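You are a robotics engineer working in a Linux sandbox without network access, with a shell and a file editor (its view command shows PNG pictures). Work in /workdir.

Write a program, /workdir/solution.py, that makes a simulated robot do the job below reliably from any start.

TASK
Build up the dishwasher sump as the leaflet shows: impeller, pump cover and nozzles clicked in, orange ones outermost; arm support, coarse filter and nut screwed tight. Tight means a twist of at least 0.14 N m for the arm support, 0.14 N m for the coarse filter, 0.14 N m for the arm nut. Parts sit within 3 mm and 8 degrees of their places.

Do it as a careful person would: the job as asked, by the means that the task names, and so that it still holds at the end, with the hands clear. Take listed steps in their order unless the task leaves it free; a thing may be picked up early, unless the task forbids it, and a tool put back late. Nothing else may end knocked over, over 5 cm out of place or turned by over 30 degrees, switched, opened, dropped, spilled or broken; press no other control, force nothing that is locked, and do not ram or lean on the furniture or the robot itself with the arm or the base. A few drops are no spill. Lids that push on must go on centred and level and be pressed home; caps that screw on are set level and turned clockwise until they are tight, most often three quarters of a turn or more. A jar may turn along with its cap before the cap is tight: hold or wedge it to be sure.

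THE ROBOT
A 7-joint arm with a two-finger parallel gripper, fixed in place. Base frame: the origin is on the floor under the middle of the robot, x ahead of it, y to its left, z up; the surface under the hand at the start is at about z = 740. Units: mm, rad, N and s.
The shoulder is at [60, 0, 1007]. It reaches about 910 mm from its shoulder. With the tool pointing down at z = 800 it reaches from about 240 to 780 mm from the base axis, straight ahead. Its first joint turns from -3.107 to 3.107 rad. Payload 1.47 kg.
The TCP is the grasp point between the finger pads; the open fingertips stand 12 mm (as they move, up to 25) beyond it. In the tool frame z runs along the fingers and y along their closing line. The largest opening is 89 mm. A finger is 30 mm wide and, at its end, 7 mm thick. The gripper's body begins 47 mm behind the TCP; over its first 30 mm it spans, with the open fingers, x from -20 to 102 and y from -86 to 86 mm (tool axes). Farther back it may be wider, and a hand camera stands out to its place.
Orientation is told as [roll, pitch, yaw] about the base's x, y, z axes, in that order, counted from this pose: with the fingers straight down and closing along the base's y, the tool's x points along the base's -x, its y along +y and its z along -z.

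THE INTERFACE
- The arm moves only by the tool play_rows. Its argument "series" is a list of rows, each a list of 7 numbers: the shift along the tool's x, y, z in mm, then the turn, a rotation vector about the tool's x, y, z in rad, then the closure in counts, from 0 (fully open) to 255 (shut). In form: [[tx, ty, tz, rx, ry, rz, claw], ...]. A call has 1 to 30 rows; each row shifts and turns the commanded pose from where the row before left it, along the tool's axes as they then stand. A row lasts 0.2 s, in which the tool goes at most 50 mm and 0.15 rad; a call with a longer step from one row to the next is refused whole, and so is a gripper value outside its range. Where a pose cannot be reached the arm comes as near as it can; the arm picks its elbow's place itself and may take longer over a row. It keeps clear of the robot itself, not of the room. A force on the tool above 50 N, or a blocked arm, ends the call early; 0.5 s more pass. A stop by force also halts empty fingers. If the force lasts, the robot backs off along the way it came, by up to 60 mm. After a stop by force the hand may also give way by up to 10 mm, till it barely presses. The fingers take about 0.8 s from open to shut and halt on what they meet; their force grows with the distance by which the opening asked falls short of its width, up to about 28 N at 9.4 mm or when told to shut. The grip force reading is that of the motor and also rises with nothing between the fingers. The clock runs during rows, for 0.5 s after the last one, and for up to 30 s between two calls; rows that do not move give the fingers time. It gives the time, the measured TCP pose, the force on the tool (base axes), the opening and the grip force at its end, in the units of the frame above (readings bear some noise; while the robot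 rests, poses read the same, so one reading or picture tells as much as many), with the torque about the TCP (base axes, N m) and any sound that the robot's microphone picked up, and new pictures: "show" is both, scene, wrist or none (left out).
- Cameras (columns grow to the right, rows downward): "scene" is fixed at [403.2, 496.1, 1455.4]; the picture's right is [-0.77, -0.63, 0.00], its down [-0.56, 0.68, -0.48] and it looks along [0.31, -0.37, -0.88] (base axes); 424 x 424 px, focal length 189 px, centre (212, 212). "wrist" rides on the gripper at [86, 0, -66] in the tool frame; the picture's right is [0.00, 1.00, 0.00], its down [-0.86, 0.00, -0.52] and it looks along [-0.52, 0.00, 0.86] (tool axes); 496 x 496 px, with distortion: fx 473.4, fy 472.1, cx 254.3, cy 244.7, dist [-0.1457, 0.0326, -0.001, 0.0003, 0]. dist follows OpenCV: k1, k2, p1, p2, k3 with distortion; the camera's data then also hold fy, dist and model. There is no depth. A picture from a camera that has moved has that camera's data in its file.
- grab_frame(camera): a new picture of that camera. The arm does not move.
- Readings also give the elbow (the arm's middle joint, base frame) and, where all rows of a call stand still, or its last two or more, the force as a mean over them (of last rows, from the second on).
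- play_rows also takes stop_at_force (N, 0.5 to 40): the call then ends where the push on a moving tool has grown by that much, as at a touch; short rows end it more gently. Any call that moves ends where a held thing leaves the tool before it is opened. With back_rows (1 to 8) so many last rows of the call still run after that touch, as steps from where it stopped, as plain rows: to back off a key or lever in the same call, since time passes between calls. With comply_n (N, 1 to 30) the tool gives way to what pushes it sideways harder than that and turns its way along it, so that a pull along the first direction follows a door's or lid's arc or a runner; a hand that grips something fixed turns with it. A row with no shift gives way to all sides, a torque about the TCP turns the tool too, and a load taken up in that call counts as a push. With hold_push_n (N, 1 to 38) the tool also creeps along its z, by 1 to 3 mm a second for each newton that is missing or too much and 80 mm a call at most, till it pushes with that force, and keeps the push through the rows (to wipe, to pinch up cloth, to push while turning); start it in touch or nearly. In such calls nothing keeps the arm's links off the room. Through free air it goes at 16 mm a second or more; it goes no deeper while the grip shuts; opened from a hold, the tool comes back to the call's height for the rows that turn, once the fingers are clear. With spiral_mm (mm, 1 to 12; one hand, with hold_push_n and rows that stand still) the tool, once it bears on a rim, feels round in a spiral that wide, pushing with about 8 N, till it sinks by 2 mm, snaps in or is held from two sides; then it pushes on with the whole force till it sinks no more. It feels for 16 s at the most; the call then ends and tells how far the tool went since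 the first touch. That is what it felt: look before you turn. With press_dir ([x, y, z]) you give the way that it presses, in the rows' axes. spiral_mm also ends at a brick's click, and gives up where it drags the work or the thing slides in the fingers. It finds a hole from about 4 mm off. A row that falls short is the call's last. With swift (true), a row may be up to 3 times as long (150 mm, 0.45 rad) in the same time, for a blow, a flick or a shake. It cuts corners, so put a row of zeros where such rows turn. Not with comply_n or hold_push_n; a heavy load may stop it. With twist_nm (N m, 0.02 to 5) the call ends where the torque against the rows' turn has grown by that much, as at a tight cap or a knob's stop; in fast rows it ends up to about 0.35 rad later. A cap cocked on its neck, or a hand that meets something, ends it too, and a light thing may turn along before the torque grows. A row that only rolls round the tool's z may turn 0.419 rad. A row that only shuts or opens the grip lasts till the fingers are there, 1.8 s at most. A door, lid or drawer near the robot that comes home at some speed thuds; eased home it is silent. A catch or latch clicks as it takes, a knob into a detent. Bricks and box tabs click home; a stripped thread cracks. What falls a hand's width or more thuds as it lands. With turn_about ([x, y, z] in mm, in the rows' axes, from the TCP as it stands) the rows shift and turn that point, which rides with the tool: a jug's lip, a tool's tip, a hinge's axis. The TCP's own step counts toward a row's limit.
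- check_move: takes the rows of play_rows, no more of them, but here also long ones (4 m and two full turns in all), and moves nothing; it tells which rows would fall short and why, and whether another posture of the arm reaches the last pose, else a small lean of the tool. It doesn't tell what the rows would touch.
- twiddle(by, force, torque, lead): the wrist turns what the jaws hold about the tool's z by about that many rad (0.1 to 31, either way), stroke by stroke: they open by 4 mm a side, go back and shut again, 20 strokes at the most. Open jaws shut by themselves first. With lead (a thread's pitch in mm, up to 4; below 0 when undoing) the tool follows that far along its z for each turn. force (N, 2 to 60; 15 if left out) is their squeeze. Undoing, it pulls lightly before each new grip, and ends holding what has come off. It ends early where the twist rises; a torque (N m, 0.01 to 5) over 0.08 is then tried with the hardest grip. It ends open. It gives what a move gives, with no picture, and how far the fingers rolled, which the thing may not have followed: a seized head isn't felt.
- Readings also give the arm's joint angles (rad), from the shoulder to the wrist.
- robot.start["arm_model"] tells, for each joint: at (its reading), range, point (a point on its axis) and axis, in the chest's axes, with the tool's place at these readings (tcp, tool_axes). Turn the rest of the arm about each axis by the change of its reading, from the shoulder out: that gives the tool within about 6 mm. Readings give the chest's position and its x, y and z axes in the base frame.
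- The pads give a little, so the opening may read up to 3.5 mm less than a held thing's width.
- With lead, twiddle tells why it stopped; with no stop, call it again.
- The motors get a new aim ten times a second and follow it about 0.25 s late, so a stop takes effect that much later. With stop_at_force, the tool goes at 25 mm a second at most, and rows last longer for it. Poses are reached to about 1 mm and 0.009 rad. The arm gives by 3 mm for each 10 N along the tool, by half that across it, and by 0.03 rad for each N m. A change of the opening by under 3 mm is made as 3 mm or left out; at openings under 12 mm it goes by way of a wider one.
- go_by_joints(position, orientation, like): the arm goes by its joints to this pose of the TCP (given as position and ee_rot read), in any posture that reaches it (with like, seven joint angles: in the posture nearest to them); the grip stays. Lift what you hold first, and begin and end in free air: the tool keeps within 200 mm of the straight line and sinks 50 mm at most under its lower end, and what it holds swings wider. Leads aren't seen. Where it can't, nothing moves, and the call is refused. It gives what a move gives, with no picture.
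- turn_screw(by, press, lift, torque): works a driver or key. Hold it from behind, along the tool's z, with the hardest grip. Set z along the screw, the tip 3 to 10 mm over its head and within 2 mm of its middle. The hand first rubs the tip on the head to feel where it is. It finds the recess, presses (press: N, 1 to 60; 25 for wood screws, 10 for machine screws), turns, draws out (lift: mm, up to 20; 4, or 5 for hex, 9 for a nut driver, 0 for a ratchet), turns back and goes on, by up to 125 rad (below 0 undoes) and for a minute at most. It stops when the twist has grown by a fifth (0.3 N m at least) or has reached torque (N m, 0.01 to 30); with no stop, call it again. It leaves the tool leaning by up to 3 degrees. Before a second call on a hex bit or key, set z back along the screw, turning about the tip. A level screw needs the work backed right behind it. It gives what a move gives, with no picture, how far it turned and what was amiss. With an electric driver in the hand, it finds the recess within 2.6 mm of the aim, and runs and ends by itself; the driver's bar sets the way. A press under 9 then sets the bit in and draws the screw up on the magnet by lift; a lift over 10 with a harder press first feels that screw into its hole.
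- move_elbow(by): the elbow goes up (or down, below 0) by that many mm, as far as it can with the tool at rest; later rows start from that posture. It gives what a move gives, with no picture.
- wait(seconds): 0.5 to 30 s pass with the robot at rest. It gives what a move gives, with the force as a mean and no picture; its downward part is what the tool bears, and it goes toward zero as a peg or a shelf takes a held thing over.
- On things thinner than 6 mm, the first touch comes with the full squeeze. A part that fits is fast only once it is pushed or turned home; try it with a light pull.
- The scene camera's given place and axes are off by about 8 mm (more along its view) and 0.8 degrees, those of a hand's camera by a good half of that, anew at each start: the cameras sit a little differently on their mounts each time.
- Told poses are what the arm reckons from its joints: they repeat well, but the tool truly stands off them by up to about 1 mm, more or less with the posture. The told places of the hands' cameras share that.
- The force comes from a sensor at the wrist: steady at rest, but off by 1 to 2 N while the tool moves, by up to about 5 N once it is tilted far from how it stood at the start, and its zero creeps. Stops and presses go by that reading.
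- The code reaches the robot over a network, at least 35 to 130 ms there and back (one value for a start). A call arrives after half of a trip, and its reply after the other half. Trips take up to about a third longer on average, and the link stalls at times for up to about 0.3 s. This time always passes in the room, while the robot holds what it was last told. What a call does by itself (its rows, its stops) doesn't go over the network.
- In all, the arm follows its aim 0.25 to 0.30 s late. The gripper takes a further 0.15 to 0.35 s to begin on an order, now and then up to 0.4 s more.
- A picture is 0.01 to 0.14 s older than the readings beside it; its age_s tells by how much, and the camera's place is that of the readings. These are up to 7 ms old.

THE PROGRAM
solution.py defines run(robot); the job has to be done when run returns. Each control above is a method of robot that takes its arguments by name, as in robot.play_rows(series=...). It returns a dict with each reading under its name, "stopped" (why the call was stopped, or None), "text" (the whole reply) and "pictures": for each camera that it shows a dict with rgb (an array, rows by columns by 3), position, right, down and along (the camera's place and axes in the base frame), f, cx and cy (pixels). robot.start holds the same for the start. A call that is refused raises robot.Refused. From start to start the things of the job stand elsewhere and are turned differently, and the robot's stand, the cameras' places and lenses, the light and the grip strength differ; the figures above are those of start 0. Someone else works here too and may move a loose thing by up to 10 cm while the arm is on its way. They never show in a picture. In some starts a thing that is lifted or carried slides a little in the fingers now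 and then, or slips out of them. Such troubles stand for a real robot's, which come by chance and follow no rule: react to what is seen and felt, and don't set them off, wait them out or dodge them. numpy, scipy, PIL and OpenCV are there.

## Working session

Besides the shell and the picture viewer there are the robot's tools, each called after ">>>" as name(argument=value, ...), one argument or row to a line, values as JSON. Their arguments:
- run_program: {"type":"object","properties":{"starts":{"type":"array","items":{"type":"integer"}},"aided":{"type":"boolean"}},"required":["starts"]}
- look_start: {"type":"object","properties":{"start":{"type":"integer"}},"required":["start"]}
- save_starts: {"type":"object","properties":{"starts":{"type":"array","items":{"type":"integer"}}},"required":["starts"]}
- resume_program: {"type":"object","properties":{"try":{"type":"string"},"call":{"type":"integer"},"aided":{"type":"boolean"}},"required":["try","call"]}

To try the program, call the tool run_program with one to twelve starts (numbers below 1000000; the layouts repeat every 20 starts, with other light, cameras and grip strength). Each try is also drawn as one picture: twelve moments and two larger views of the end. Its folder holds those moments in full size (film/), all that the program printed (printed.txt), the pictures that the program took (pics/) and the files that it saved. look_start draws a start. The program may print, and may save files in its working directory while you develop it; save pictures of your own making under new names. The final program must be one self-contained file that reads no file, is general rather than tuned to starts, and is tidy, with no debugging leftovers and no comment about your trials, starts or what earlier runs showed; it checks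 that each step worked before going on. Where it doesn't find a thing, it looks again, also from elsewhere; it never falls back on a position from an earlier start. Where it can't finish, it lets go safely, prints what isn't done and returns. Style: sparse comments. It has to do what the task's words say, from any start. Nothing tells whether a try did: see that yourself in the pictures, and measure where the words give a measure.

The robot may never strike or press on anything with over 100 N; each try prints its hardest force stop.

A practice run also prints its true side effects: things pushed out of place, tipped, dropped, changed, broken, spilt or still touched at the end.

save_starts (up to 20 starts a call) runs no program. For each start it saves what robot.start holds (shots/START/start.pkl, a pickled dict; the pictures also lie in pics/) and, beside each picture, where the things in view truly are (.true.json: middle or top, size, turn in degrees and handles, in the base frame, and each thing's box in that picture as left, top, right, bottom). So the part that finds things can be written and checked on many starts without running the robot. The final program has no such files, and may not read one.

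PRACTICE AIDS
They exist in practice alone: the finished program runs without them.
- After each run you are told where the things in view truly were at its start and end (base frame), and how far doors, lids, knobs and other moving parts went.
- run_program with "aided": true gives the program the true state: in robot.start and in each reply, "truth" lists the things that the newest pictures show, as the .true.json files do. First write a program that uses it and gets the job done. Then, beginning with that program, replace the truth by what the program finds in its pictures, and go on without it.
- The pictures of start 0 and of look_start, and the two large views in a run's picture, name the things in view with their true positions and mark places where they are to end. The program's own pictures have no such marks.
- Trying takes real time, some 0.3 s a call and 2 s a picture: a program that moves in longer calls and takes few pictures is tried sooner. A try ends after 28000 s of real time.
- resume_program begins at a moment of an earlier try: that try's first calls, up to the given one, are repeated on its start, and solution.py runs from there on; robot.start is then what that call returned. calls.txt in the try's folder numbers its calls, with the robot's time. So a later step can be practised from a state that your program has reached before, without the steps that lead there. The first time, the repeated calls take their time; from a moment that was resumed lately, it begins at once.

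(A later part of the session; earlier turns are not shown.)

```bash
cd /workdir; cat dev/src/h_job.py
```

```text
class Step(NamedTuple):
    """A part, its place on its base, how far it goes in, and how it is made fast."""
    part: str
    base: str
    place: tuple
    travel: float
    fixing: str = 'rest'


STEPS = [
    Step('diverter disc', 'sump', (*NECK, 36.2), 14),
    Step('check valve', 'sump', (*DRAIN, 34.2), 8),
    Step('impeller', 'sump', (*PUMP, 36.2), 11, 'click'),
    Step('pump cover', 'sump', (*PUMP, 36.2), 18, 'click'),
    Step('arm support', 'sump', (*NECK, 42), 11, 'screw'),
    Step('filter screen', 'sump', (0, 0, 66), 89),
    Step('fine filter', 'sump', (*WELL, 4.4), 76),
    Step('coarse filter', 'sump', (*WELL, 8), 83, 'screw'),
    Step('bearing ring', 'arm support', (0, 0, 62.3), 51),
    Step('spray arm', 'arm support', (0, 0, 72.3), 41),
    *(Step('orange nozzle' if jet == JETS[-1] else 'blue nozzle', 'spray arm', (side * jet, 0, 9), 7, 'click')
      for side in (-1, 1) for jet in JETS),
    Step('thrust washer', 'arm support', (0, 0, 92.3), 21),
    Step('arm nut', 'arm support', (0, 0, 101), 12, 'screw'),
]


class Job(Handler):
    """Goes through the leaflet's steps."""

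    def __init__(self, robot):
        super().__init__(robot)
        self.done = 0

    def seats(self, step):
        base, period = self.named(step.base)[0], SHAPES[step.part].period
        yaws = [self.named('sump')[0].pose.yaw + angle for angle in np.arange(0, 6.2, period or np.pi / 12)]
        if step.fixing == 'screw':
            yaws = np.arange(0, 6.2, np.pi / 12)
        return [Pose(base.pose.out(np.array(step.place, float)), turn(Z * yaw)) for yaw in yaws]

    def loose_part(self, name):
        parts = [body for body in self.named(name) if body.carrier is None]
        return min(parts, key=lambda body: norm(body.middle - self.arm.pose.p)) if parts else self.search(name)

    def fetch(self, step):
        """Gets the part into the fingers the right way up, by way of the table if need be."""
        for _ in range(8):
            body = self.loose_part(step.part)
            grasp, rest = self.planner(body).route(self.seats(step))
            log('route', body.name, body.middle, grasp.hold, np.degrees(grasp.lean), grasp.cost, rest and rest.p)  #dev
            try:
                picked = self.pick(body, grasp)
            except Trouble as trouble:
                log('TROUBLE', trouble)  #dev
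                if self.held:
                    raise
                self.shunned.append(body.pose @ grasp.tool)
                continue
            if picked:
                if rest is None:
                    return body
                self.put_down(rest)
        raise Trouble(f'the {step.part} could not be taken up')

    def measure_base(self, base, view):
        if base.name == 'spray arm':
            pose, share = self.eye.fit(base, [view], [spin(Z, 0.15)], fine=[slide(X, 1), slide(Y, 1), slide(Z, 1)])
        else:
            pose, share = self.eye.fit(base, [view], [slide(X, 3), slide(Y, 3)] + [spin(Z, 0.02)] * bool(base.shape.period))
        report('base', self, base, pose, share, view)  #dev
        if share > 0.3:
            base.pose = pose

    def insert(self, body, step):
        places = self.planner(body).places(self.grasp._replace(tool=body.local.inverse()), self.seats(step),
                                           0.5 * (step.fixing == 'screw'))
        if not places:
            raise Trouble(f'there is no room to put the {step.part} in')
        base = self.named(step.base)[0]
        local = base.pose.inverse() @ places[0][1]
        view = self.look(self.travel((base.pose @ local + Z * (step.travel + 25)) @ body.local.inverse(), 'wrist'))
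        self.measure_load(view)
        self.measure_base(base, view)
        seat = base.pose @ local
        tool = seat @ body.local.inverse()
        self.arm.move(tool + Z * (step.travel + 6), 10, 0)
        self.arm.move(tool + Z * -2, 4, stop_at_force=4)
        log('first contact', body.pose.p - seat.p)  #dev
        down = (-Z @ self.arm.pose.R).tolist()
        push = 25 if step.fixing == 'click' else 9
        for _ in range(3):
            if body.pose.p[2] < seat.p[2] + (1.2 if step.fixing != 'screw' else 6):
                break
            reply = self.arm.play([], 5, hold_push_n=push, spiral_mm=4, press_dir=down)
            log('spiral', body.pose.p - seat.p, reply['text'][-300:])  #dev
        if step.fixing == 'click':
            reply = self.arm.play([], 8, hold_push_n=push, press_dir=down)
            log('press', body.pose.p - seat.p)  #dev
        if step.fixing == 'screw':
            self.screw(body, seat)
        self.release()
        body.pose = seat
        body.ride(base)
        view = self.look()
        pose, share = self.eye.fit(body, [view], [slide(Z, 8)] + [spin(Z, body.shape.period / 2 if step.fixing == 'screw' else 0.05)] * bool(body.shape.period))
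        report('seated', self, body, pose, share, view)  #dev
        body.pose = pose
        if body.name == 'spray arm' and abs(wrap(body.pose.yaw - self.named('sump')[0].pose.yaw)) > 2:
            body.pose = body.pose.turned(turn(Z * np.pi), body.middle)

    def screw(self, body, seat):
        for _ in range(5):
            while self.arm.q[6] < 2.5:
                before = self.arm.q[6]
                rows = np.tile([0, 0, 0, 0, 0, 0.1], (int(min(2.8 - self.arm.q[6], 1.0) / 0.1), 1))
                reply = self.arm.play(rows, 0, hold_push_n=6, twist_nm=0.25, turn_about=[*body.local.p[:2], 0])
                log('screw', self.arm.q[6], body.pose.p - seat.p)  #dev
                if reply['stopped']:
                    return
            self.arm.grip(self.grasp.hold.opened(10))
            body.ride(None)
            back = np.pi if body.shape.period else 4.5
            self.arm.play(np.tile([0, 0, 0, 0, 0, -back / 14], (14, 1)), 2, turn_about=[*self.arm.pose.into(body.pose.p)[:2], 0])
            self.arm.grip(0)
            body.ride(self.arm)

    def turn_spray_arm(self, yaw):
        """Turns the spray arm on its spindle."""
        body = self.named('spray arm')[0]
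        riders = [other for other in self.eye.bodies if other is body or other.carrier is body]
        space = Space([other for other in self.eye.bodies if other not in riders], self.chain, self.level)
        angle = wrap(yaw - body.pose.yaw)
        for grasp, by in itertools.product(self.planner(body).grasps((0,)), (angle, angle - np.sign(angle) * 2 * np.pi)):
            tool = body.pose @ grasp.tool
            poses = [tool.turned(turn(Z * a), body.pose.p) for a in np.linspace(0, by, 28)]
            tips = np.vstack([pose.out(grasp.tool.into(np.outer([-156, 156], X) + 25 * Z)) for pose in poses])
            if (space.reachable(poses, self.chain.solve(tool)) and space.round_points(tips) > 12
                    and min(space.round_hand(pose, grasp.opening) for pose in poses) > 2):
                break
        else:
            raise Trouble('there is no room to turn the spray arm')
        base = body.carrier
        self.arm.grip(grasp.opening)
        self.measure_base(body, self.look(self.travel(tool.back(self.hover_distance(body, grasp)), 'wrist')))
        self.close_on(body, grasp)
        self.arm.follow([self.arm.aim.turned(turn(Z * a), body.pose.p) for a in np.linspace(0, by, int(abs(by) / 0.13) + 2)[1:]])
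        self.release()
        body.ride(base)

    def work(self):
        if not self.eye.calibrated:
            self.explore()
        while self.done < len(STEPS):
            checkpoint(self)  #dev
            step = STEPS[self.done]
            if step.base == 'spray arm':
                yaw = self.named('sump')[0].pose.yaw + np.pi * (step.place[0] > 0)
                if abs(wrap(yaw - self.named('spray arm')[0].pose.yaw)) > 0.25:
                    self.turn_spray_arm(yaw)
            self.insert(self.fetch(step), step)
            self.done += 1


def run(robot):
    job = Job(robot) if 'resume' not in globals() else None
    job = resume(robot)  #dev
    job.work()
```

```bash
cd /workdir; cat dev/src/g_work.py
```

```text
THINGS = [name for name in SHAPES if not name.endswith(' nozzle')] + ['blue nozzle'] * 4 + ['orange nozzle'] * 2


class Bench:
    """The robot at its table: it gets about, and keeps track of where things are."""

    def __init__(self, robot):
        self.arm, self.eye = Arm(robot), Eye()
        self.chain, self.level = self.arm.chain, TABLE
        self.held = self.chart = self.wood = None
        self.shunned = []

    def named(self, name):
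        return [body for body in self.eye.bodies if body.name == name]

    def space(self, without=None):
        return Space([body for body in self.eye.bodies if body not in (self.held, without)], self.chain, self.level)

    def planner(self, body):
        return Planner(body, self.space(body), self.chart, self.shunned)

    def look(self, reply=None):
        if not (reply and reply.get('pictures')):
            reply = self.arm.play([], 1, show='wrist')
        return View(reply['pictures']['wrist'], self.arm.pose, self.arm.width, self.eye)

    def ways(self, goal):
        """Lists of polar waypoints from here to the goal, short ones first."""
        here, there = self.chain.polar(self.arm.aim), self.chain.polar(goal)
        yield here, there
        top = min(max(here[2], there[2]), self.level + 330)
        for rise, pull in (0, 0), (30, 0), (70, 0), (30, 50), (120, 0), (70, 110), (130, 110), (0, 200), (200, 200):
            up, over = (np.r_[end[0] + np.clip(470 - end[0], -pull, pull), end[1], top + rise, end[3:]] for end in (here, there))
            yield from ((here, over, there), (here, up, there), (here, up, over, there))
            if pull > 100:
                yield here, up, up * [1, 1, 1, 0, 0, 1], over * [1, 1, 1, 0, 0, 1], over, there

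    def travel(self, goal, show='none'):
        """Takes the tool to the goal by a way that is free."""
        load = self.held and self.held.local.out(self.held.shape.skin[::4])
        space = self.space()
        for attempt in range(2):
            for way in self.ways(goal):
                legs = [self.chain.arc(a, b) for a, b in zip(way, way[1:]) if np.abs(a - b).max() > 1e-6]
                poses = [self.arm.aim] + sum(legs, [])
                if space.passable(poses, self.arm.width, load) and space.reachable(poses[2::2], self.arm.q):
                    log('way', len(way), way[1][2], self.arm.q)  #dev
                    reply = self.arm.follow(sum((leg[1::2] + leg[-1:] for leg in legs), []), 1, show=show)
                    self.check(reply)
                    if norm(self.arm.pose.p - goal.p) < 4 and norm(rotvec(self.arm.pose.R.T @ goal.R)) < 0.04:
                        return reply
                    break
            if not attempt:
                self.unwind(space, load)
        raise Trouble('the way is barred')

    def unwind(self, space, load):
        """Brings the arm to a plain posture high above the table."""
        log('unwind', self.arm.q)  #dev
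        here = self.chain.polar(self.arm.pose)
        for rise, pull in ((250, 200), (180, 100), (100, 0)):
            up = np.r_[here[0] + np.clip(470 - here[0], -pull, pull), here[1], min(here[2] + rise, self.level + 380), here[3:]]
            poses = [self.arm.aim] + self.chain.arc(here, up)
            if space.passable(poses, self.arm.width, load):
                self.check(self.arm.follow(poses[2::2]))
                break
        plain = self.chain.placed(np.r_[470, here[1], self.level + 340, 0, 0, np.clip(here[5], -2, 2)])
        if self.arm.pose.p[2] > self.level + 230:
            self.check(self.arm.jump(plain, self.chain.solve(plain)))

    def check(self, reply):
        if reply['stopped']:
            raise Trouble(f'a move was stopped ({reply["stopped"]})')

    def views_from(self, poses):
        views = []
        for pose in poses:
            try:
                views.append(self.look(self.travel(pose, 'wrist')))
            except Trouble as trouble:
                log('no view', trouble, pose.p)  #dev
                continue
        return views

    def over(self, spot, height, lean=0.543):
        """The tool's pose for a picture from above the spot."""
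        R = hand(bearing(spot - self.chain.base), lean)
        return Pose(np.r_[spot[:2], self.level + height] - R @ CAMERA.p, R)

    def survey(self, shift=0.0):
        """Pictures of the whole table."""
        self.arm.move(self.arm.pose + Z * max(0, self.level + 380 - self.arm.pose.p[2]), 45, 0)
        rings = (430, 0.35, range(100, -60, -38)), (690, 0.543, range(-56, 110, 26))
        return self.views_from(self.over(self.chain.base + reach * flat(np.radians(angle + shift)), 490, lean)
                               for reach, lean, angles in rings for angle in angles)

    def calibrate(self, sump, survey):
        """Measures the sump from all round, and with it the camera's mount and the table's height."""
        way = bearing(sump.middle - self.chain.base)
        spot = self.chain.base + flat(way) * min(norm((sump.middle - self.chain.base)[:2]), 590) + Z * self.level
        views = self.views_from(Pose(spot + Z * height, hand(way + angle)) for height, angles in
                                ((290, (0,)), (250, (-1.6, 1.6)), (160, (2.4, 0.8, -0.8, -2.4))) for angle in angles)
        moves = np.array([slide(X, 25), slide(Y, 25), spin(Z, 0.15)])
        pose, _ = self.eye.fit(sump, views[:1], moves, fine=[slide(Z, 15)])
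        pose, _ = self.eye.refine(sump, pose + Z * (self.level - pose.p[2]), views[:3], moves, 14, True)
        pose, _ = self.eye.refine(sump, pose, views, moves, 5, True)
        views += [view for view in survey if len(self.eye.outline(sump, pose, view)) > 200]
        sump.pose, share = self.eye.refine(sump, pose, views, np.array([*moves, slide(Z, 3)]), 3, True)
        log('calibrated', sump.pose.p, sump.pose.yaw, share, self.eye.mount.p, rotvec(self.eye.mount.R) * 200)  #dev
        if share > 0.45:
            self.level, self.eye.calibrated = sump.pose.p[2], True

    def missing(self):
        names = list(THINGS)
        for body in self.eye.bodies:
            names.remove(body.name)
        return names

    def explore(self):
        """Finds the sump, and then all else."""
        for shift in (0, 12, -9):
            self.eye.bodies, self.eye.mount = [], Pose()
            views = self.survey(shift)
            self.wood = table_tint(views)
            self.chart = Chart(views, self.wood, self.level)
            self.chart.find(self.eye, ['sump', 'leaflet'])
            for sump in self.named('sump'):
                self.calibrate(sump, views)
            if self.eye.calibrated:
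                self.eye.bodies = self.named('sump')
                self.chart = Chart(views, self.wood, self.level)
                self.chart.find(self.eye, self.missing())
                return
        raise Trouble('the sump was not found')

    def search(self, name, near=None):
        """Looks for a thing that is not where it was: round that place, then all over the table."""
        for shift in (None, 13, -6):
            if shift is not None:
                views = self.survey(shift)
            elif near is not None:
                way = near - self.chain.base
                views = self.views_from([self.over(self.chain.base + flat(bearing(way)) * np.clip(norm(way[:2]), 400, 740),
                                                   420, 0.3 + 0.25 * ramp(norm(way[:2]), 300, 450) + 0.25 * ramp(norm(way[:2]), 740, 850))])
            else:
                continue
            found = Chart(views, self.wood, self.level, self.chart.table).find(self.eye, [name]) if views else []
            if found:
                return found[0]
        raise Trouble(f'the {name} was not found')

    def measure(self, body, view):
        """Fits a body that rests on the table; tells whether it is there."""
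        shape, poses = body.shape, [body.pose]
        if shape.radius < 16:
            poses += [shape.resting(body.middle, yaw, tilt, self.level) for tilt in shape.tilts
                      for yaw in np.arange(0, 6.2 if tilt else 0.1, np.pi / 4)]
        fits = [self.eye.fit(body, [view], loose_moves(shape, pose, 7, min(12 / shape.radius, 0.45)), pose) for pose in poses]
        pose, share = max(fits, key=lambda fit: fit[1])
        if shape.period and shape.radius < 70:
            pose, share = self.eye.fit(body, [view], [spin(pose.axis, shape.period / 2)], pose, loose_moves(shape, pose, 3, 0.1))
        report('measure', self, body, pose, share, view)  #dev
        if share > 0.3:
            body.pose = pose
        return share > 0.3


class Handler(Bench):
    """Picks parts up, measures them in the fingers and puts them down."""

    def hover_distance(self, body, grasp):
        depth = fingertip(grasp.opening) - grasp.tool.into(body.shape.skin)[:, 2].min()
        return np.clip(depth + 16, 45, 80)

    def pick(self, body, grasp):
        """Takes the body up; tells False if it has to be planned for anew."""
        before = body.pose
        tool = before @ grasp.tool
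        self.arm.grip(grasp.opening)
        if not self.measure(body, self.look(self.travel(tool.back(self.hover_distance(body, grasp)), 'wrist'))):
            self.eye.bodies.remove(body)
            self.search(body.name, body.middle)
            return False
        if norm(body.pose.out(grasp.tool.p) - tool.p) > 5 or norm(rotvec(before.R.T @ body.pose.R)) > 0.12:
            return False
        self.close_on(body, grasp)
        probe(self, 'closed')  #dev
        self.check(self.arm.move(self.arm.pose + Z * 40, 15, 0))
        return True

    def close_on(self, body, grasp):
        tool = body.pose @ grasp.tool
        self.arm.move(tool.back(self.hover_distance(body, grasp) - 14), rest=0)
        self.check(self.arm.move(tool, 10, stop_at_force=9))
        self.arm.grip(0)
        if abs(self.arm.width + 1 - grasp.hold.width) > 4:
            self.arm.grip(grasp.opening)
            self.arm.move(tool.back(45))
            raise Trouble(f'the fingers did not close on the {body.name}')
        self.held, self.grasp = body, grasp
        body.ride(self.arm)
        body.local = body.local + -body.local.out(Z * grasp.hold.high)[1] * Y

    def measure_load(self, view):
        """Fits the held body, which may have slid or turned between the pads."""
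        body, (x, y, z) = self.held, self.arm.pose.R.T
        fine = [slide(y, 1)] + [spin(body.pose.axis, 0.03)] * bool(body.shape.period)
        still = self.eye.fit(body, [view], [slide(x, 2)], fine=fine)
        slid = self.eye.fit(body, [view], [slide(x, 7), slide(z, 7), spin(y, 0.2)], fine=fine)
        report('still', self, body, *still, view)  #dev
        report('slid', self, body, *slid, view)  #dev
        body.pose, share = slid if slid[1] > 1.5 * still[1] + 0.05 else still
        return share

    def release(self, by=8):
        body, self.held = self.held, None
        body.ride(None)
        self.arm.grip(self.grasp.hold.opened(by))
        self.arm.move(self.arm.pose.back(self.hover_distance(body, self.grasp)), 15, 0)

    def put_down(self, pose):
        body = self.held
        self.measure_load(self.look(self.travel((pose + Z * 35) @ body.local.inverse(), 'wrist')))
        tool = pose @ body.local.inverse()
        self.arm.move(tool + Z * 12, rest=0)
        self.arm.move(tool + Z * -3, 3, stop_at_force=3)
        log('put down', body.pose.p - pose.p)  #dev
        self.release(10)
        body.pose = pose
```

```bash
cd /workdir; cat dev/src/a_base.py dev/src/b_shapes.py dev/src/c_arm.py
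```

```text
"""Builds up the dishwasher sump in the order of its leaflet.

Parts are found by colour and measured by fitting their edges in wrist pictures.
Lengths are in mm, angles in rad.
"""
import functools
import itertools
from typing import NamedTuple

import cv2
import numpy as np
from scipy.ndimage import distance_transform_edt, maximum_filter
from scipy.spatial import cKDTree
from scipy.spatial.transform import Rotation

TABLE = 740.0
X, Y, Z = np.eye(3)
DOWN = np.diag([-1.0, 1.0, -1.0])
norm = np.linalg.norm


class Trouble(Exception):
    """A step did not work out."""


def turn(vector):
    return cv2.Rodrigues(np.asarray(vector, float))[0]


def rotvec(R):
    return cv2.Rodrigues(np.ascontiguousarray(R))[0].ravel()


def wrap(angle, period=2 * np.pi):
    return (angle + period / 2) % period - period / 2


def ramp(value, start, end):
    return np.clip((value - start) / (end - start), 0, 1)


def flat(angle):
    return np.array([np.cos(angle), np.sin(angle), 0.0])


def bearing(vector):
    return np.arctan2(vector[1], vector[0])


def between(a, b):
    return np.arctan2(norm(np.cross(a, b)), a @ b)


def swing(a, b):
    """The least rotation that takes direction a to direction b."""
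    axis = np.cross(a, b)
    return turn(axis / norm(axis) * between(a, b)) if norm(axis) > 1e-9 else np.eye(3)


def hand(heading, lean=0.0):
    """Tool axes with the camera on the side of heading and the fingers leaning that way."""
    return turn(Z * (heading - np.pi)) @ turn(Y * lean) @ DOWN


class Pose:
    def __init__(self, p=(0, 0, 0), R=np.eye(3)):
        self.p, self.R = np.array(p, float), R

    def __matmul__(self, other):
        return Pose(self.out(other.p), self.R @ other.R)

    def __add__(self, shift):
        return Pose(self.p + shift, self.R)

    def inverse(self):
        return Pose(-self.p @ self.R, self.R.T)

    def out(self, points):
        return points @ self.R.T + self.p

    def into(self, points):
        return (points - self.p) @ self.R

    def turned(self, R, pivot):
        return Pose(R @ (self.p - pivot) + pivot, R @ self.R)

    def back(self, distance):
        return self + -distance * self.R[:, 2]

    @property
    def axis(self):
        return self.R[:, 2]

    @property
    def yaw(self):
        return bearing(self.R[:, 0])


def gap(points, others):
    return cKDTree(others).query(points)[0].min()
class Sweep:
    """An (r, z) outline swept round a rectangular core; a solid of revolution if there is none."""
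    CELL = 0.2

    def __init__(self, outline, at=(0, 0), core=(0, 0), taper=0.0):
        self.outline = np.array(outline, float)
        self.at, self.core, self.taper = np.array(at, float), np.array(core, float), taper
        self.corner = np.array([0, self.outline[:, 1].min() - 2])
        cells = (self.outline - self.corner) / self.CELL
        mask = np.zeros(cells.max(0).astype(int)[::-1] + 12, np.uint8)
        cv2.fillPoly(mask, [np.round(cells * 16).astype(np.int32)], 1, shift=4)
        self.depth = self.CELL * (cv2.distanceTransform(mask, cv2.DIST_L2, 3)
                                  - cv2.distanceTransform(1 - mask, cv2.DIST_L2, 3))

    def inside(self, points):
        """How deep the points lie in the solid."""
        x, y = np.abs(points[..., 0] - self.at[0]), np.abs(points[..., 1] - self.at[1])
        r = np.hypot(np.maximum(x - self.core[0], 0), np.maximum(y - self.core[1] + self.taper * x, 0))
        rows, columns = self.depth.shape
        return self.depth[np.clip((points[..., 2] - self.corner[1]) / self.CELL + 0.5, 0, rows - 1).astype(int),
                          np.minimum(r / self.CELL + 0.5, columns - 1).astype(int)]

    def loop(self, r, z, step):
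        """Points and tangents once round the core."""
        a, b = self.core
        arc = np.linspace(0, np.pi / 2, 16)
        quarter = np.vstack([[a + r, 0], np.c_[a + r * np.cos(arc), b - self.taper * a + r * np.sin(arc)], [0, b + r]])
        length = np.r_[0, np.cumsum(norm(np.diff(quarter, axis=0), axis=1) + 1e-6)]
        count = max(2, int(length[-1] / step))
        s = (np.arange(count) + 0.5) / count * length[-1]
        here, ahead = (np.c_[np.interp(s + d, length, quarter[:, 0]), np.interp(s + d, length, quarter[:, 1])]
                       for d in (-0.02, 0.02))
        way = (ahead - here) / (norm(ahead - here, axis=1)[:, None] + 1e-9)
        return np.vstack([np.c_[here * sign + self.at, np.full(count, z), way * sign, np.zeros(count)]
                          for sign in itertools.product((1, -1), repeat=2)])

    def sides(self):
        return [(a, b) for a, b in zip(self.outline, np.roll(self.outline, -1, 0)) if a[0] or b[0]]

    def edges(self, step):
        return np.vstack([self.loop(r, z, min(step, r / 2 + self.core.max())) for r, z in self.outline if r > 0])

    def limbs(self, eye, step):
        """The lines along which round walls turn away from the eye."""
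        lines = [np.zeros((0, 6))]
        sight = eye[:2] - self.at
        for (r, z0), (r1, z1) in self.sides():
            if r == r1 and z1 > z0 + 2 and r < norm(sight) and not self.core.any():
                z = np.linspace(z0 + 0.5, z1 - 0.5, int((z1 - z0) / step) + 2)
                for sign in (1, -1):
                    foot = self.at + r * flat(bearing(sight) + sign * np.arccos(r / norm(sight)))[:2]
                    lines.append(np.c_[np.tile(foot, (len(z), 1)), z, np.tile(Z, (len(z), 1))])
        return np.vstack(lines)

    def skin(self, step, caps=True):
        rings = [self.loop(r, z, step)[:, :3] for a, b in self.sides() if caps or a[0] == b[0]
                 for r, z in np.linspace(a, b, int(norm(b - a) / step) + 1, endpoint=False)]
        if self.core.any():
            x, y = np.meshgrid(*(np.linspace(-c, c, int(2 * c / step) + 2) for c in self.core))
            top = np.c_[x.ravel() + self.at[0], y.ravel() + self.at[1], np.full(x.size, self.outline[-1, 1])]
            rings.append(top[np.abs(y.ravel()) <= self.core[1] - self.taper * np.abs(x.ravel())])
        return np.vstack(rings)


def block(r, z0, z1, **where):
    return Sweep([(0, z0), (r, z0), (r, z1), (0, z1)], **where)


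class Shape:
    """A main solid, less its holes, with fittings. Its origin is the middle of its underside.

    tilts: how its axis stands when it rests on the table. period: after what turn it looks the same.
    """

    def __init__(self, colour, main, holes=(), fittings=(), tilts=(0,), period=0.0):
        self.colour, self.main, self.holes, self.fittings = colour, main, holes, fittings
        self.tilts, self.period = np.radians(tilts), period
        size = 2 * (main.core.max() + main.outline[:, 0].max())
        self.step = np.clip(size / 40, 0.8, 3.0)
        self.skin = self.gather(lambda sweep: sweep.skin(np.clip(size / 25, 2.0, 4.5), sweep not in holes))
        self.lines = self.gather(lambda sweep: sweep.edges(self.step))
        self.low, self.high = self.skin.min(0) - 0.5, self.skin.max(0) + 0.5
        self.height = self.skin[:, 2].max()
        self.middle = Z * self.height / 2
        self.radius = norm(self.skin - self.middle, axis=1).max()

    def gather(self, sample):
        points = sample(self.main)
        for hole in self.holes:
            points = points[hole.inside(points) < -0.3]
        return np.vstack([points] + [sample(sweep) for sweep in (*self.holes, *self.fittings)])

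    def solid(self, points):
        full = self.main.inside(points) > 0.45
        for hole in self.holes:
            full[full] = hole.inside(points[full]) < -0.3
        for fitting in self.fittings:
            full |= fitting.inside(points) > 0.45
        return full

    def edges(self, eye):
        return np.vstack([self.lines] + [sweep.limbs(eye, self.step) for sweep in (self.main, *self.fittings)])

    def resting(self, spot, yaw=0.0, tilt=0.0, level=TABLE):
        """Its pose when it rests on a level surface with its middle over the spot."""
        R = turn(Z * yaw) @ turn(Y * tilt)
        return Pose([*(spot[:2] - (R @ self.middle)[:2]), level - (self.skin @ R[2]).min()], R)


NECK, WELL, PUMP, DRAIN = (65, 0), (-70, 0), (0, -50), (0, 52)
JETS = (50, 95, 140)
NOZZLE = [(0, 0), (4.8, 0), (4.8, 7), (8.5, 7), (8.5, 16), (6, 19.3), (1.8, 19.3), (0, 19.3)]
SHAPES = {
    'sump': Shape(
        'grey', Sweep([(0, 38), (30.2, 38), (30.2, 73), (26.1, 73), (26.1, 66), (19.2, 66), (19.2, 42), (0, 42)],
                      core=(109.8, 59.8)),
        holes=[block(40.75, 4.4, 42, at=WELL), block(23.8, 36.2, 42, at=PUMP), block(9.85, 34.2, 42, at=DRAIN),
               block(33.8, 36.2, 42, at=NECK)],
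        fittings=[Sweep([(33.8, 36.2), (36.6, 36.2), (36.6, 50), (33.8, 50)], at=NECK),
                  Sweep([(40.75, 0), (44, 0), (44, 40), (40.75, 40)], at=WELL),
                  Sweep([(0, 4.4), (19, 4.4), (19, 15), (16, 18), (0, 18)], at=WELL),
                  block(4, 36.2, 49, at=NECK), block(2.5, 36.2, 47, at=PUMP)], period=2 * np.pi),
    'diverter disc': Shape(
        'green', Sweep([(4.4, 0), (32.5, 0), (32.5, 4), (9, 4), (9, 15), (8, 16), (4.4, 16)]),
        holes=[block(6.9, 0, 4, at=21 * flat(a)[:2]) for a in (0, 2 * np.pi / 3)], period=2 * np.pi),
    'check valve': Shape(
        'red', Sweep([(0, 0), (8, 0), (9.3, 1.3), (9.3, 6), (6, 6), (6, 22.4), (4.5, 23.9), (0, 23.9)]),
        tilts=(0, 102)),
    'impeller': Shape(
        'white', Sweep([(2.8, 0), (19.5, 0), (19.5, 2.5), (7, 2.5), (7, 17), (6, 18), (2.8, 18)])),
    'pump cover': Shape('dark', Sweep([(0, 0), (23.4, 0), (23.4, 23.5), (21.9, 25), (0, 25)])),
    'arm support': Shape(
        'dark', Sweep([(0, 14), (38.5, 14), (38.5, 0), (42, 0), (42, 18), (15, 18), (15, 62.3), (10, 62.3),
                       (10, 100.8), (8.5, 102.3), (4, 102.3), (4, 113), (0, 113)]), tilts=(0, 110.8)),
    'filter screen': Shape(
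        'grey', block(25, 0, 3, core=(110, 60)),
        holes=[block(16.3, 0, 3, at=NECK), block(40.75, 0, 3, at=WELL)],
        fittings=[Sweep([(40.75, 0), (45, 0), (45, 14), (40.75, 14)], at=WELL), block(1, 3, 17, core=(4, 25))],
        period=2 * np.pi),
    'fine filter': Shape(
        'grey', Sweep([(36, 0), (39, 0), (39, 76), (40, 76), (40, 86), (36, 86)]), tilts=(0, 90)),
    'coarse filter': Shape(
        'blue', Sweep([(0, 82.4), (21.5, 82.4), (21.5, 0), (24, 0), (24, 82.4), (41, 82.4), (41, 85.7), (0, 85.7)]),
        fittings=[block(1, 85.7, 101, core=(21, 4.5))], tilts=(0, 78), period=np.pi),
    'bearing ring': Shape('white', Sweep([(10.4, 0), (18, 0), (18, 10), (11.4, 10), (10.4, 9)])),
    'spray arm': Shape(
        'grey', block(6, 0, 16, core=(150, 18), taper=0.074),
        holes=[block(10.4, 0, 16)] + [block(5.15, 8.5, 16, at=(side * r, 0)) for r in JETS for side in (1, -1)],
        fittings=[Sweep([(10.4, 16), (19, 16), (19, 20), (10.4, 20)])], period=np.pi),
    'blue nozzle': Shape('blue', Sweep(NOZZLE), tilts=(0, 90)),
    'orange nozzle': Shape('orange', Sweep(NOZZLE), tilts=(0, 90)),
    'thrust washer': Shape('dark', Sweep([(10.5, 0), (16, 0), (16, 8), (11.3, 8), (10.5, 7.2)])),
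    'arm nut': Shape('blue', Sweep([(0, 0), (15.3, 0), (15.3, 12.3), (13, 15.3), (0, 15.3)])),
    'nozzle holder': Shape('tan', block(1, 0, 10, core=(64, 41.5)), period=np.pi),
    'leaflet': Shape('grey', block(1, 0, 8, core=(147.5, 209)), tilts=(60,)),
}


class Body:
    """A thing in the room; it moves along with its carrier, if it has one."""

    def __init__(self, name, pose):
        self.name, self.shape = name, SHAPES[name]
        self.carrier, self.local = None, pose

    @property
    def pose(self):
        return self.carrier.pose @ self.local if self.carrier else self.local

    @pose.setter
    def pose(self, pose):
        self.local = self.carrier.pose.inverse() @ pose if self.carrier else pose

    @property
    def middle(self):
        return self.pose.out(self.shape.middle)

    def ride(self, carrier):
        pose, self.carrier = self.pose, carrier
        self.pose = pose

    def skin(self):
        return self.pose.out(self.shape.skin)
OPEN = 88.8
CAMERA = Pose([86.5, 0, -65.7], np.array([[0, 1, 0], [-0.856, 0, -0.517], [-0.517, 0, 0.856]]).T)


def fingertip(width):
    """How far the fingertips stand beyond the TCP."""
    return np.sqrt(55 ** 2 - (width / 2 - 9) ** 2) - 30


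def hand_boxes(width):
    """Boxes (least corner, greatest corner) round the hand's half with y > 0: three of a finger, then the body."""
    half, tip = width / 2, fingertip(width)
    return np.array([[[-15, half, tip - 38], [15, half + 7, tip]],
                     [[-11, half + 4, tip - 40], [11, half + 13, tip - 16]],
                     [[-15, half + 2, tip - 56], [15, half + 20, tip - 37]],
                     [[-17, min(half + 2, 16), -100], [17, half + 41, tip - 50]],
                     [[-20, -1, -77], [20, 50, -47]],
                     [[-40, -1, -170], [40, 52, -77]],
                     [[0, -1, -105], [112, 45, -47]]])


class Chain:
    """The arm's kinematics, used to choose postures with the elbow up."""
    WRIST = 247

    def __init__(self, start):
        model = start['arm_model']
        chest = Pose(start['chest position'], np.array(start['chest axes'], float).T)
        self.zero, self.limits = np.array(model['at']), np.array(model['range']) + [0.08, -0.08]
        self.points = chest.out(np.array(model['point'], float))
        axes = np.array(model['axis']) @ chest.R.T
        self.axes = axes / norm(axes, axis=1)[:, None]
        self.tool = chest @ Pose(model['tcp'], Rotation.from_matrix(np.array(model['tool_axes']).T).as_matrix())
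        self.base = self.points[0] * [1, 1, 0]

    def forward(self, q):
        """The tool's pose, and each joint's axis and place."""
        R, shift, axes, points = np.eye(3), np.zeros(3), np.empty((7, 3)), np.empty((7, 3))
        for i in range(7):
            axes[i], points[i] = R @ self.axes[i], R @ self.points[i] + shift
            R = R @ turn(self.axes[i] * (q[i] - self.zero[i]))
            shift = points[i] - R @ self.points[i]
        return Pose(shift, R) @ self.tool, axes, points

    def solve(self, pose, near=None):
        """Joint angles for the pose, or None."""
        wrist = pose.back(self.WRIST).p - self.points[1]
        if not 150 < norm(wrist) < 735:
            return None
        if near is None:
            far = ramp(norm(wrist[:2]), 250, 700)
            near = [bearing(wrist), 1.3 * far - 0.6, 0, 2.6 - 1.5 * far, 0, 1.1, -self.polar(pose)[5]]
        q = np.array(near, float)
        for i in range(45):
            tool, axes, points = self.forward(q)
            error = np.r_[(pose.p - tool.p) / 300, rotvec(pose.R @ tool.R.T)]
            J = np.r_[np.cross(axes, tool.p - points).T / 300, axes.T]
            inverse = J.T @ np.linalg.inv(J @ J.T + 1e-3 * np.eye(6))
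            pull = -q * [0, 0, 0.5, 0, 0.08, 0, 0] * (i < 25)
            step = inverse @ error + pull - inverse @ (J @ pull)
            q += step * min(1, 0.4 / (np.abs(step).max() + 1e-9))
            if np.abs(step).max() < 2e-3:
                break
        within = np.all((q > self.limits[:, 0]) & (q < self.limits[:, 1])) and 0.45 < q[3] < 3.04
        clear_of_pole = q[0] > -0.15 or q[1] > -0.68
        return q if within and clear_of_pole and norm(error) < 3e-3 else None

    def polar(self, pose):
        """The pose as seen from the base: reach, bearing, height, lean (two numbers) and roll."""
        way = pose.p - self.base
        R = turn(-Z * bearing(way)) @ pose.R
        lean = swing(-Z, R[:, 2])
        return np.r_[norm(way[:2]), bearing(way), way[2], rotvec(lean)[:2], bearing(lean.T @ R[:, 0])]

    def placed(self, polar):
        reach, angle, height, *lean, roll = polar
        return Pose(self.base + reach * flat(angle) + Z * height, turn(Z * angle) @ turn([*lean, 0]) @ hand(roll))

    def arc(self, start, end):
        """Poses, half a row apart, that lead round the base from one polar pose to the other."""
        poses = [self.placed(polar) for polar in np.linspace(start, end, 9)]
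        steps = [before.inverse() @ after for before, after in zip(poses, poses[1:])]
        rows = int(8 * max(max(norm(step.p) / 46, norm(rotvec(step.R)) / 0.14) for step in steps)) + 1
        return [self.placed(polar) for polar in np.linspace(start, end, 2 * rows + 1)[1:]]


class Arm:
    """Moves the robot and keeps track of the measured and the commanded pose."""

    def __init__(self, robot):
        self.robot, self.chain = robot, Chain(robot.start)
        self.read(robot.start)
        self.aim, self.claw = self.pose, 0

    def read(self, reply):
        self.pose = Pose(reply['position'], Rotation.from_euler('xyz', reply['ee_rot']).as_matrix() @ DOWN)
        self.q, self.width = np.array(reply['joint angles']), reply['width']
        self.force = np.array(reply.get('mean force', reply['force']))
        trace(self, reply)  #dev
        return reply

    def call(self, control, **arguments):
        note_call(control, arguments)  #dev
        try:
            return self.read(getattr(self.robot, control)(**arguments))
        except self.robot.Refused as refusal:
            raise Trouble(f'the robot refused a move ({refusal})') from None

    def play(self, steps, rest=0, show='none', **options):
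        """Plays steps (shift and turn in tool axes), then so many rows at rest."""
        rows = [[*map(float, step), self.claw] for step in [*steps, *np.zeros((rest, 6))]]
        for first in range(0, len(rows), 30):
            reply = self.call('play_rows', series=rows[first:first + 30], **options,
                              show=show if first + 30 >= len(rows) else 'none')
            for row in rows[first:first + 30]:
                self.aim = self.aim @ Pose(row[:3], turn(row[3:6]))
            strayed = norm(self.aim.p - self.pose.p) > 4 or norm(rotvec(self.aim.R.T @ self.pose.R)) > 0.04
            if reply['stopped'] or strayed or 'hold_push_n' in options:
                self.aim = self.pose
                break
        return reply

    def follow(self, poses, rest=2, **options):
        steps = [before.inverse() @ after for before, after in zip([self.aim, *poses], poses)]
        return self.play([np.r_[step.p, rotvec(step.R)] for step in steps], rest, **options)

    def move(self, goal, step=30.0, rest=2, **options):
        """Goes in a straight line."""
        shift, spin = goal.p - self.aim.p, rotvec(goal.R @ self.aim.R.T)
        shares = np.linspace(0, 1, int(max(norm(shift) / step, norm(spin) / 0.12)) + 2)[1:]
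        return self.follow([Pose(self.aim.p + s * shift, turn(s * spin) @ self.aim.R) for s in shares], rest, **options)

    def jump(self, goal, q):
        reply = self.call('go_by_joints', position=goal.p.tolist(), like=q.tolist(),
                          orientation=Rotation.from_matrix(goal.R @ DOWN).as_euler('xyz').tolist())
        self.aim = goal if norm(goal.p - self.pose.p) < 3 else self.pose
        return reply

    def grip(self, width):
        self.claw = int(np.clip(round((OPEN - width) / 0.35), 0, 255)) if width > 0 else 255
        return self.play([], 1)
```

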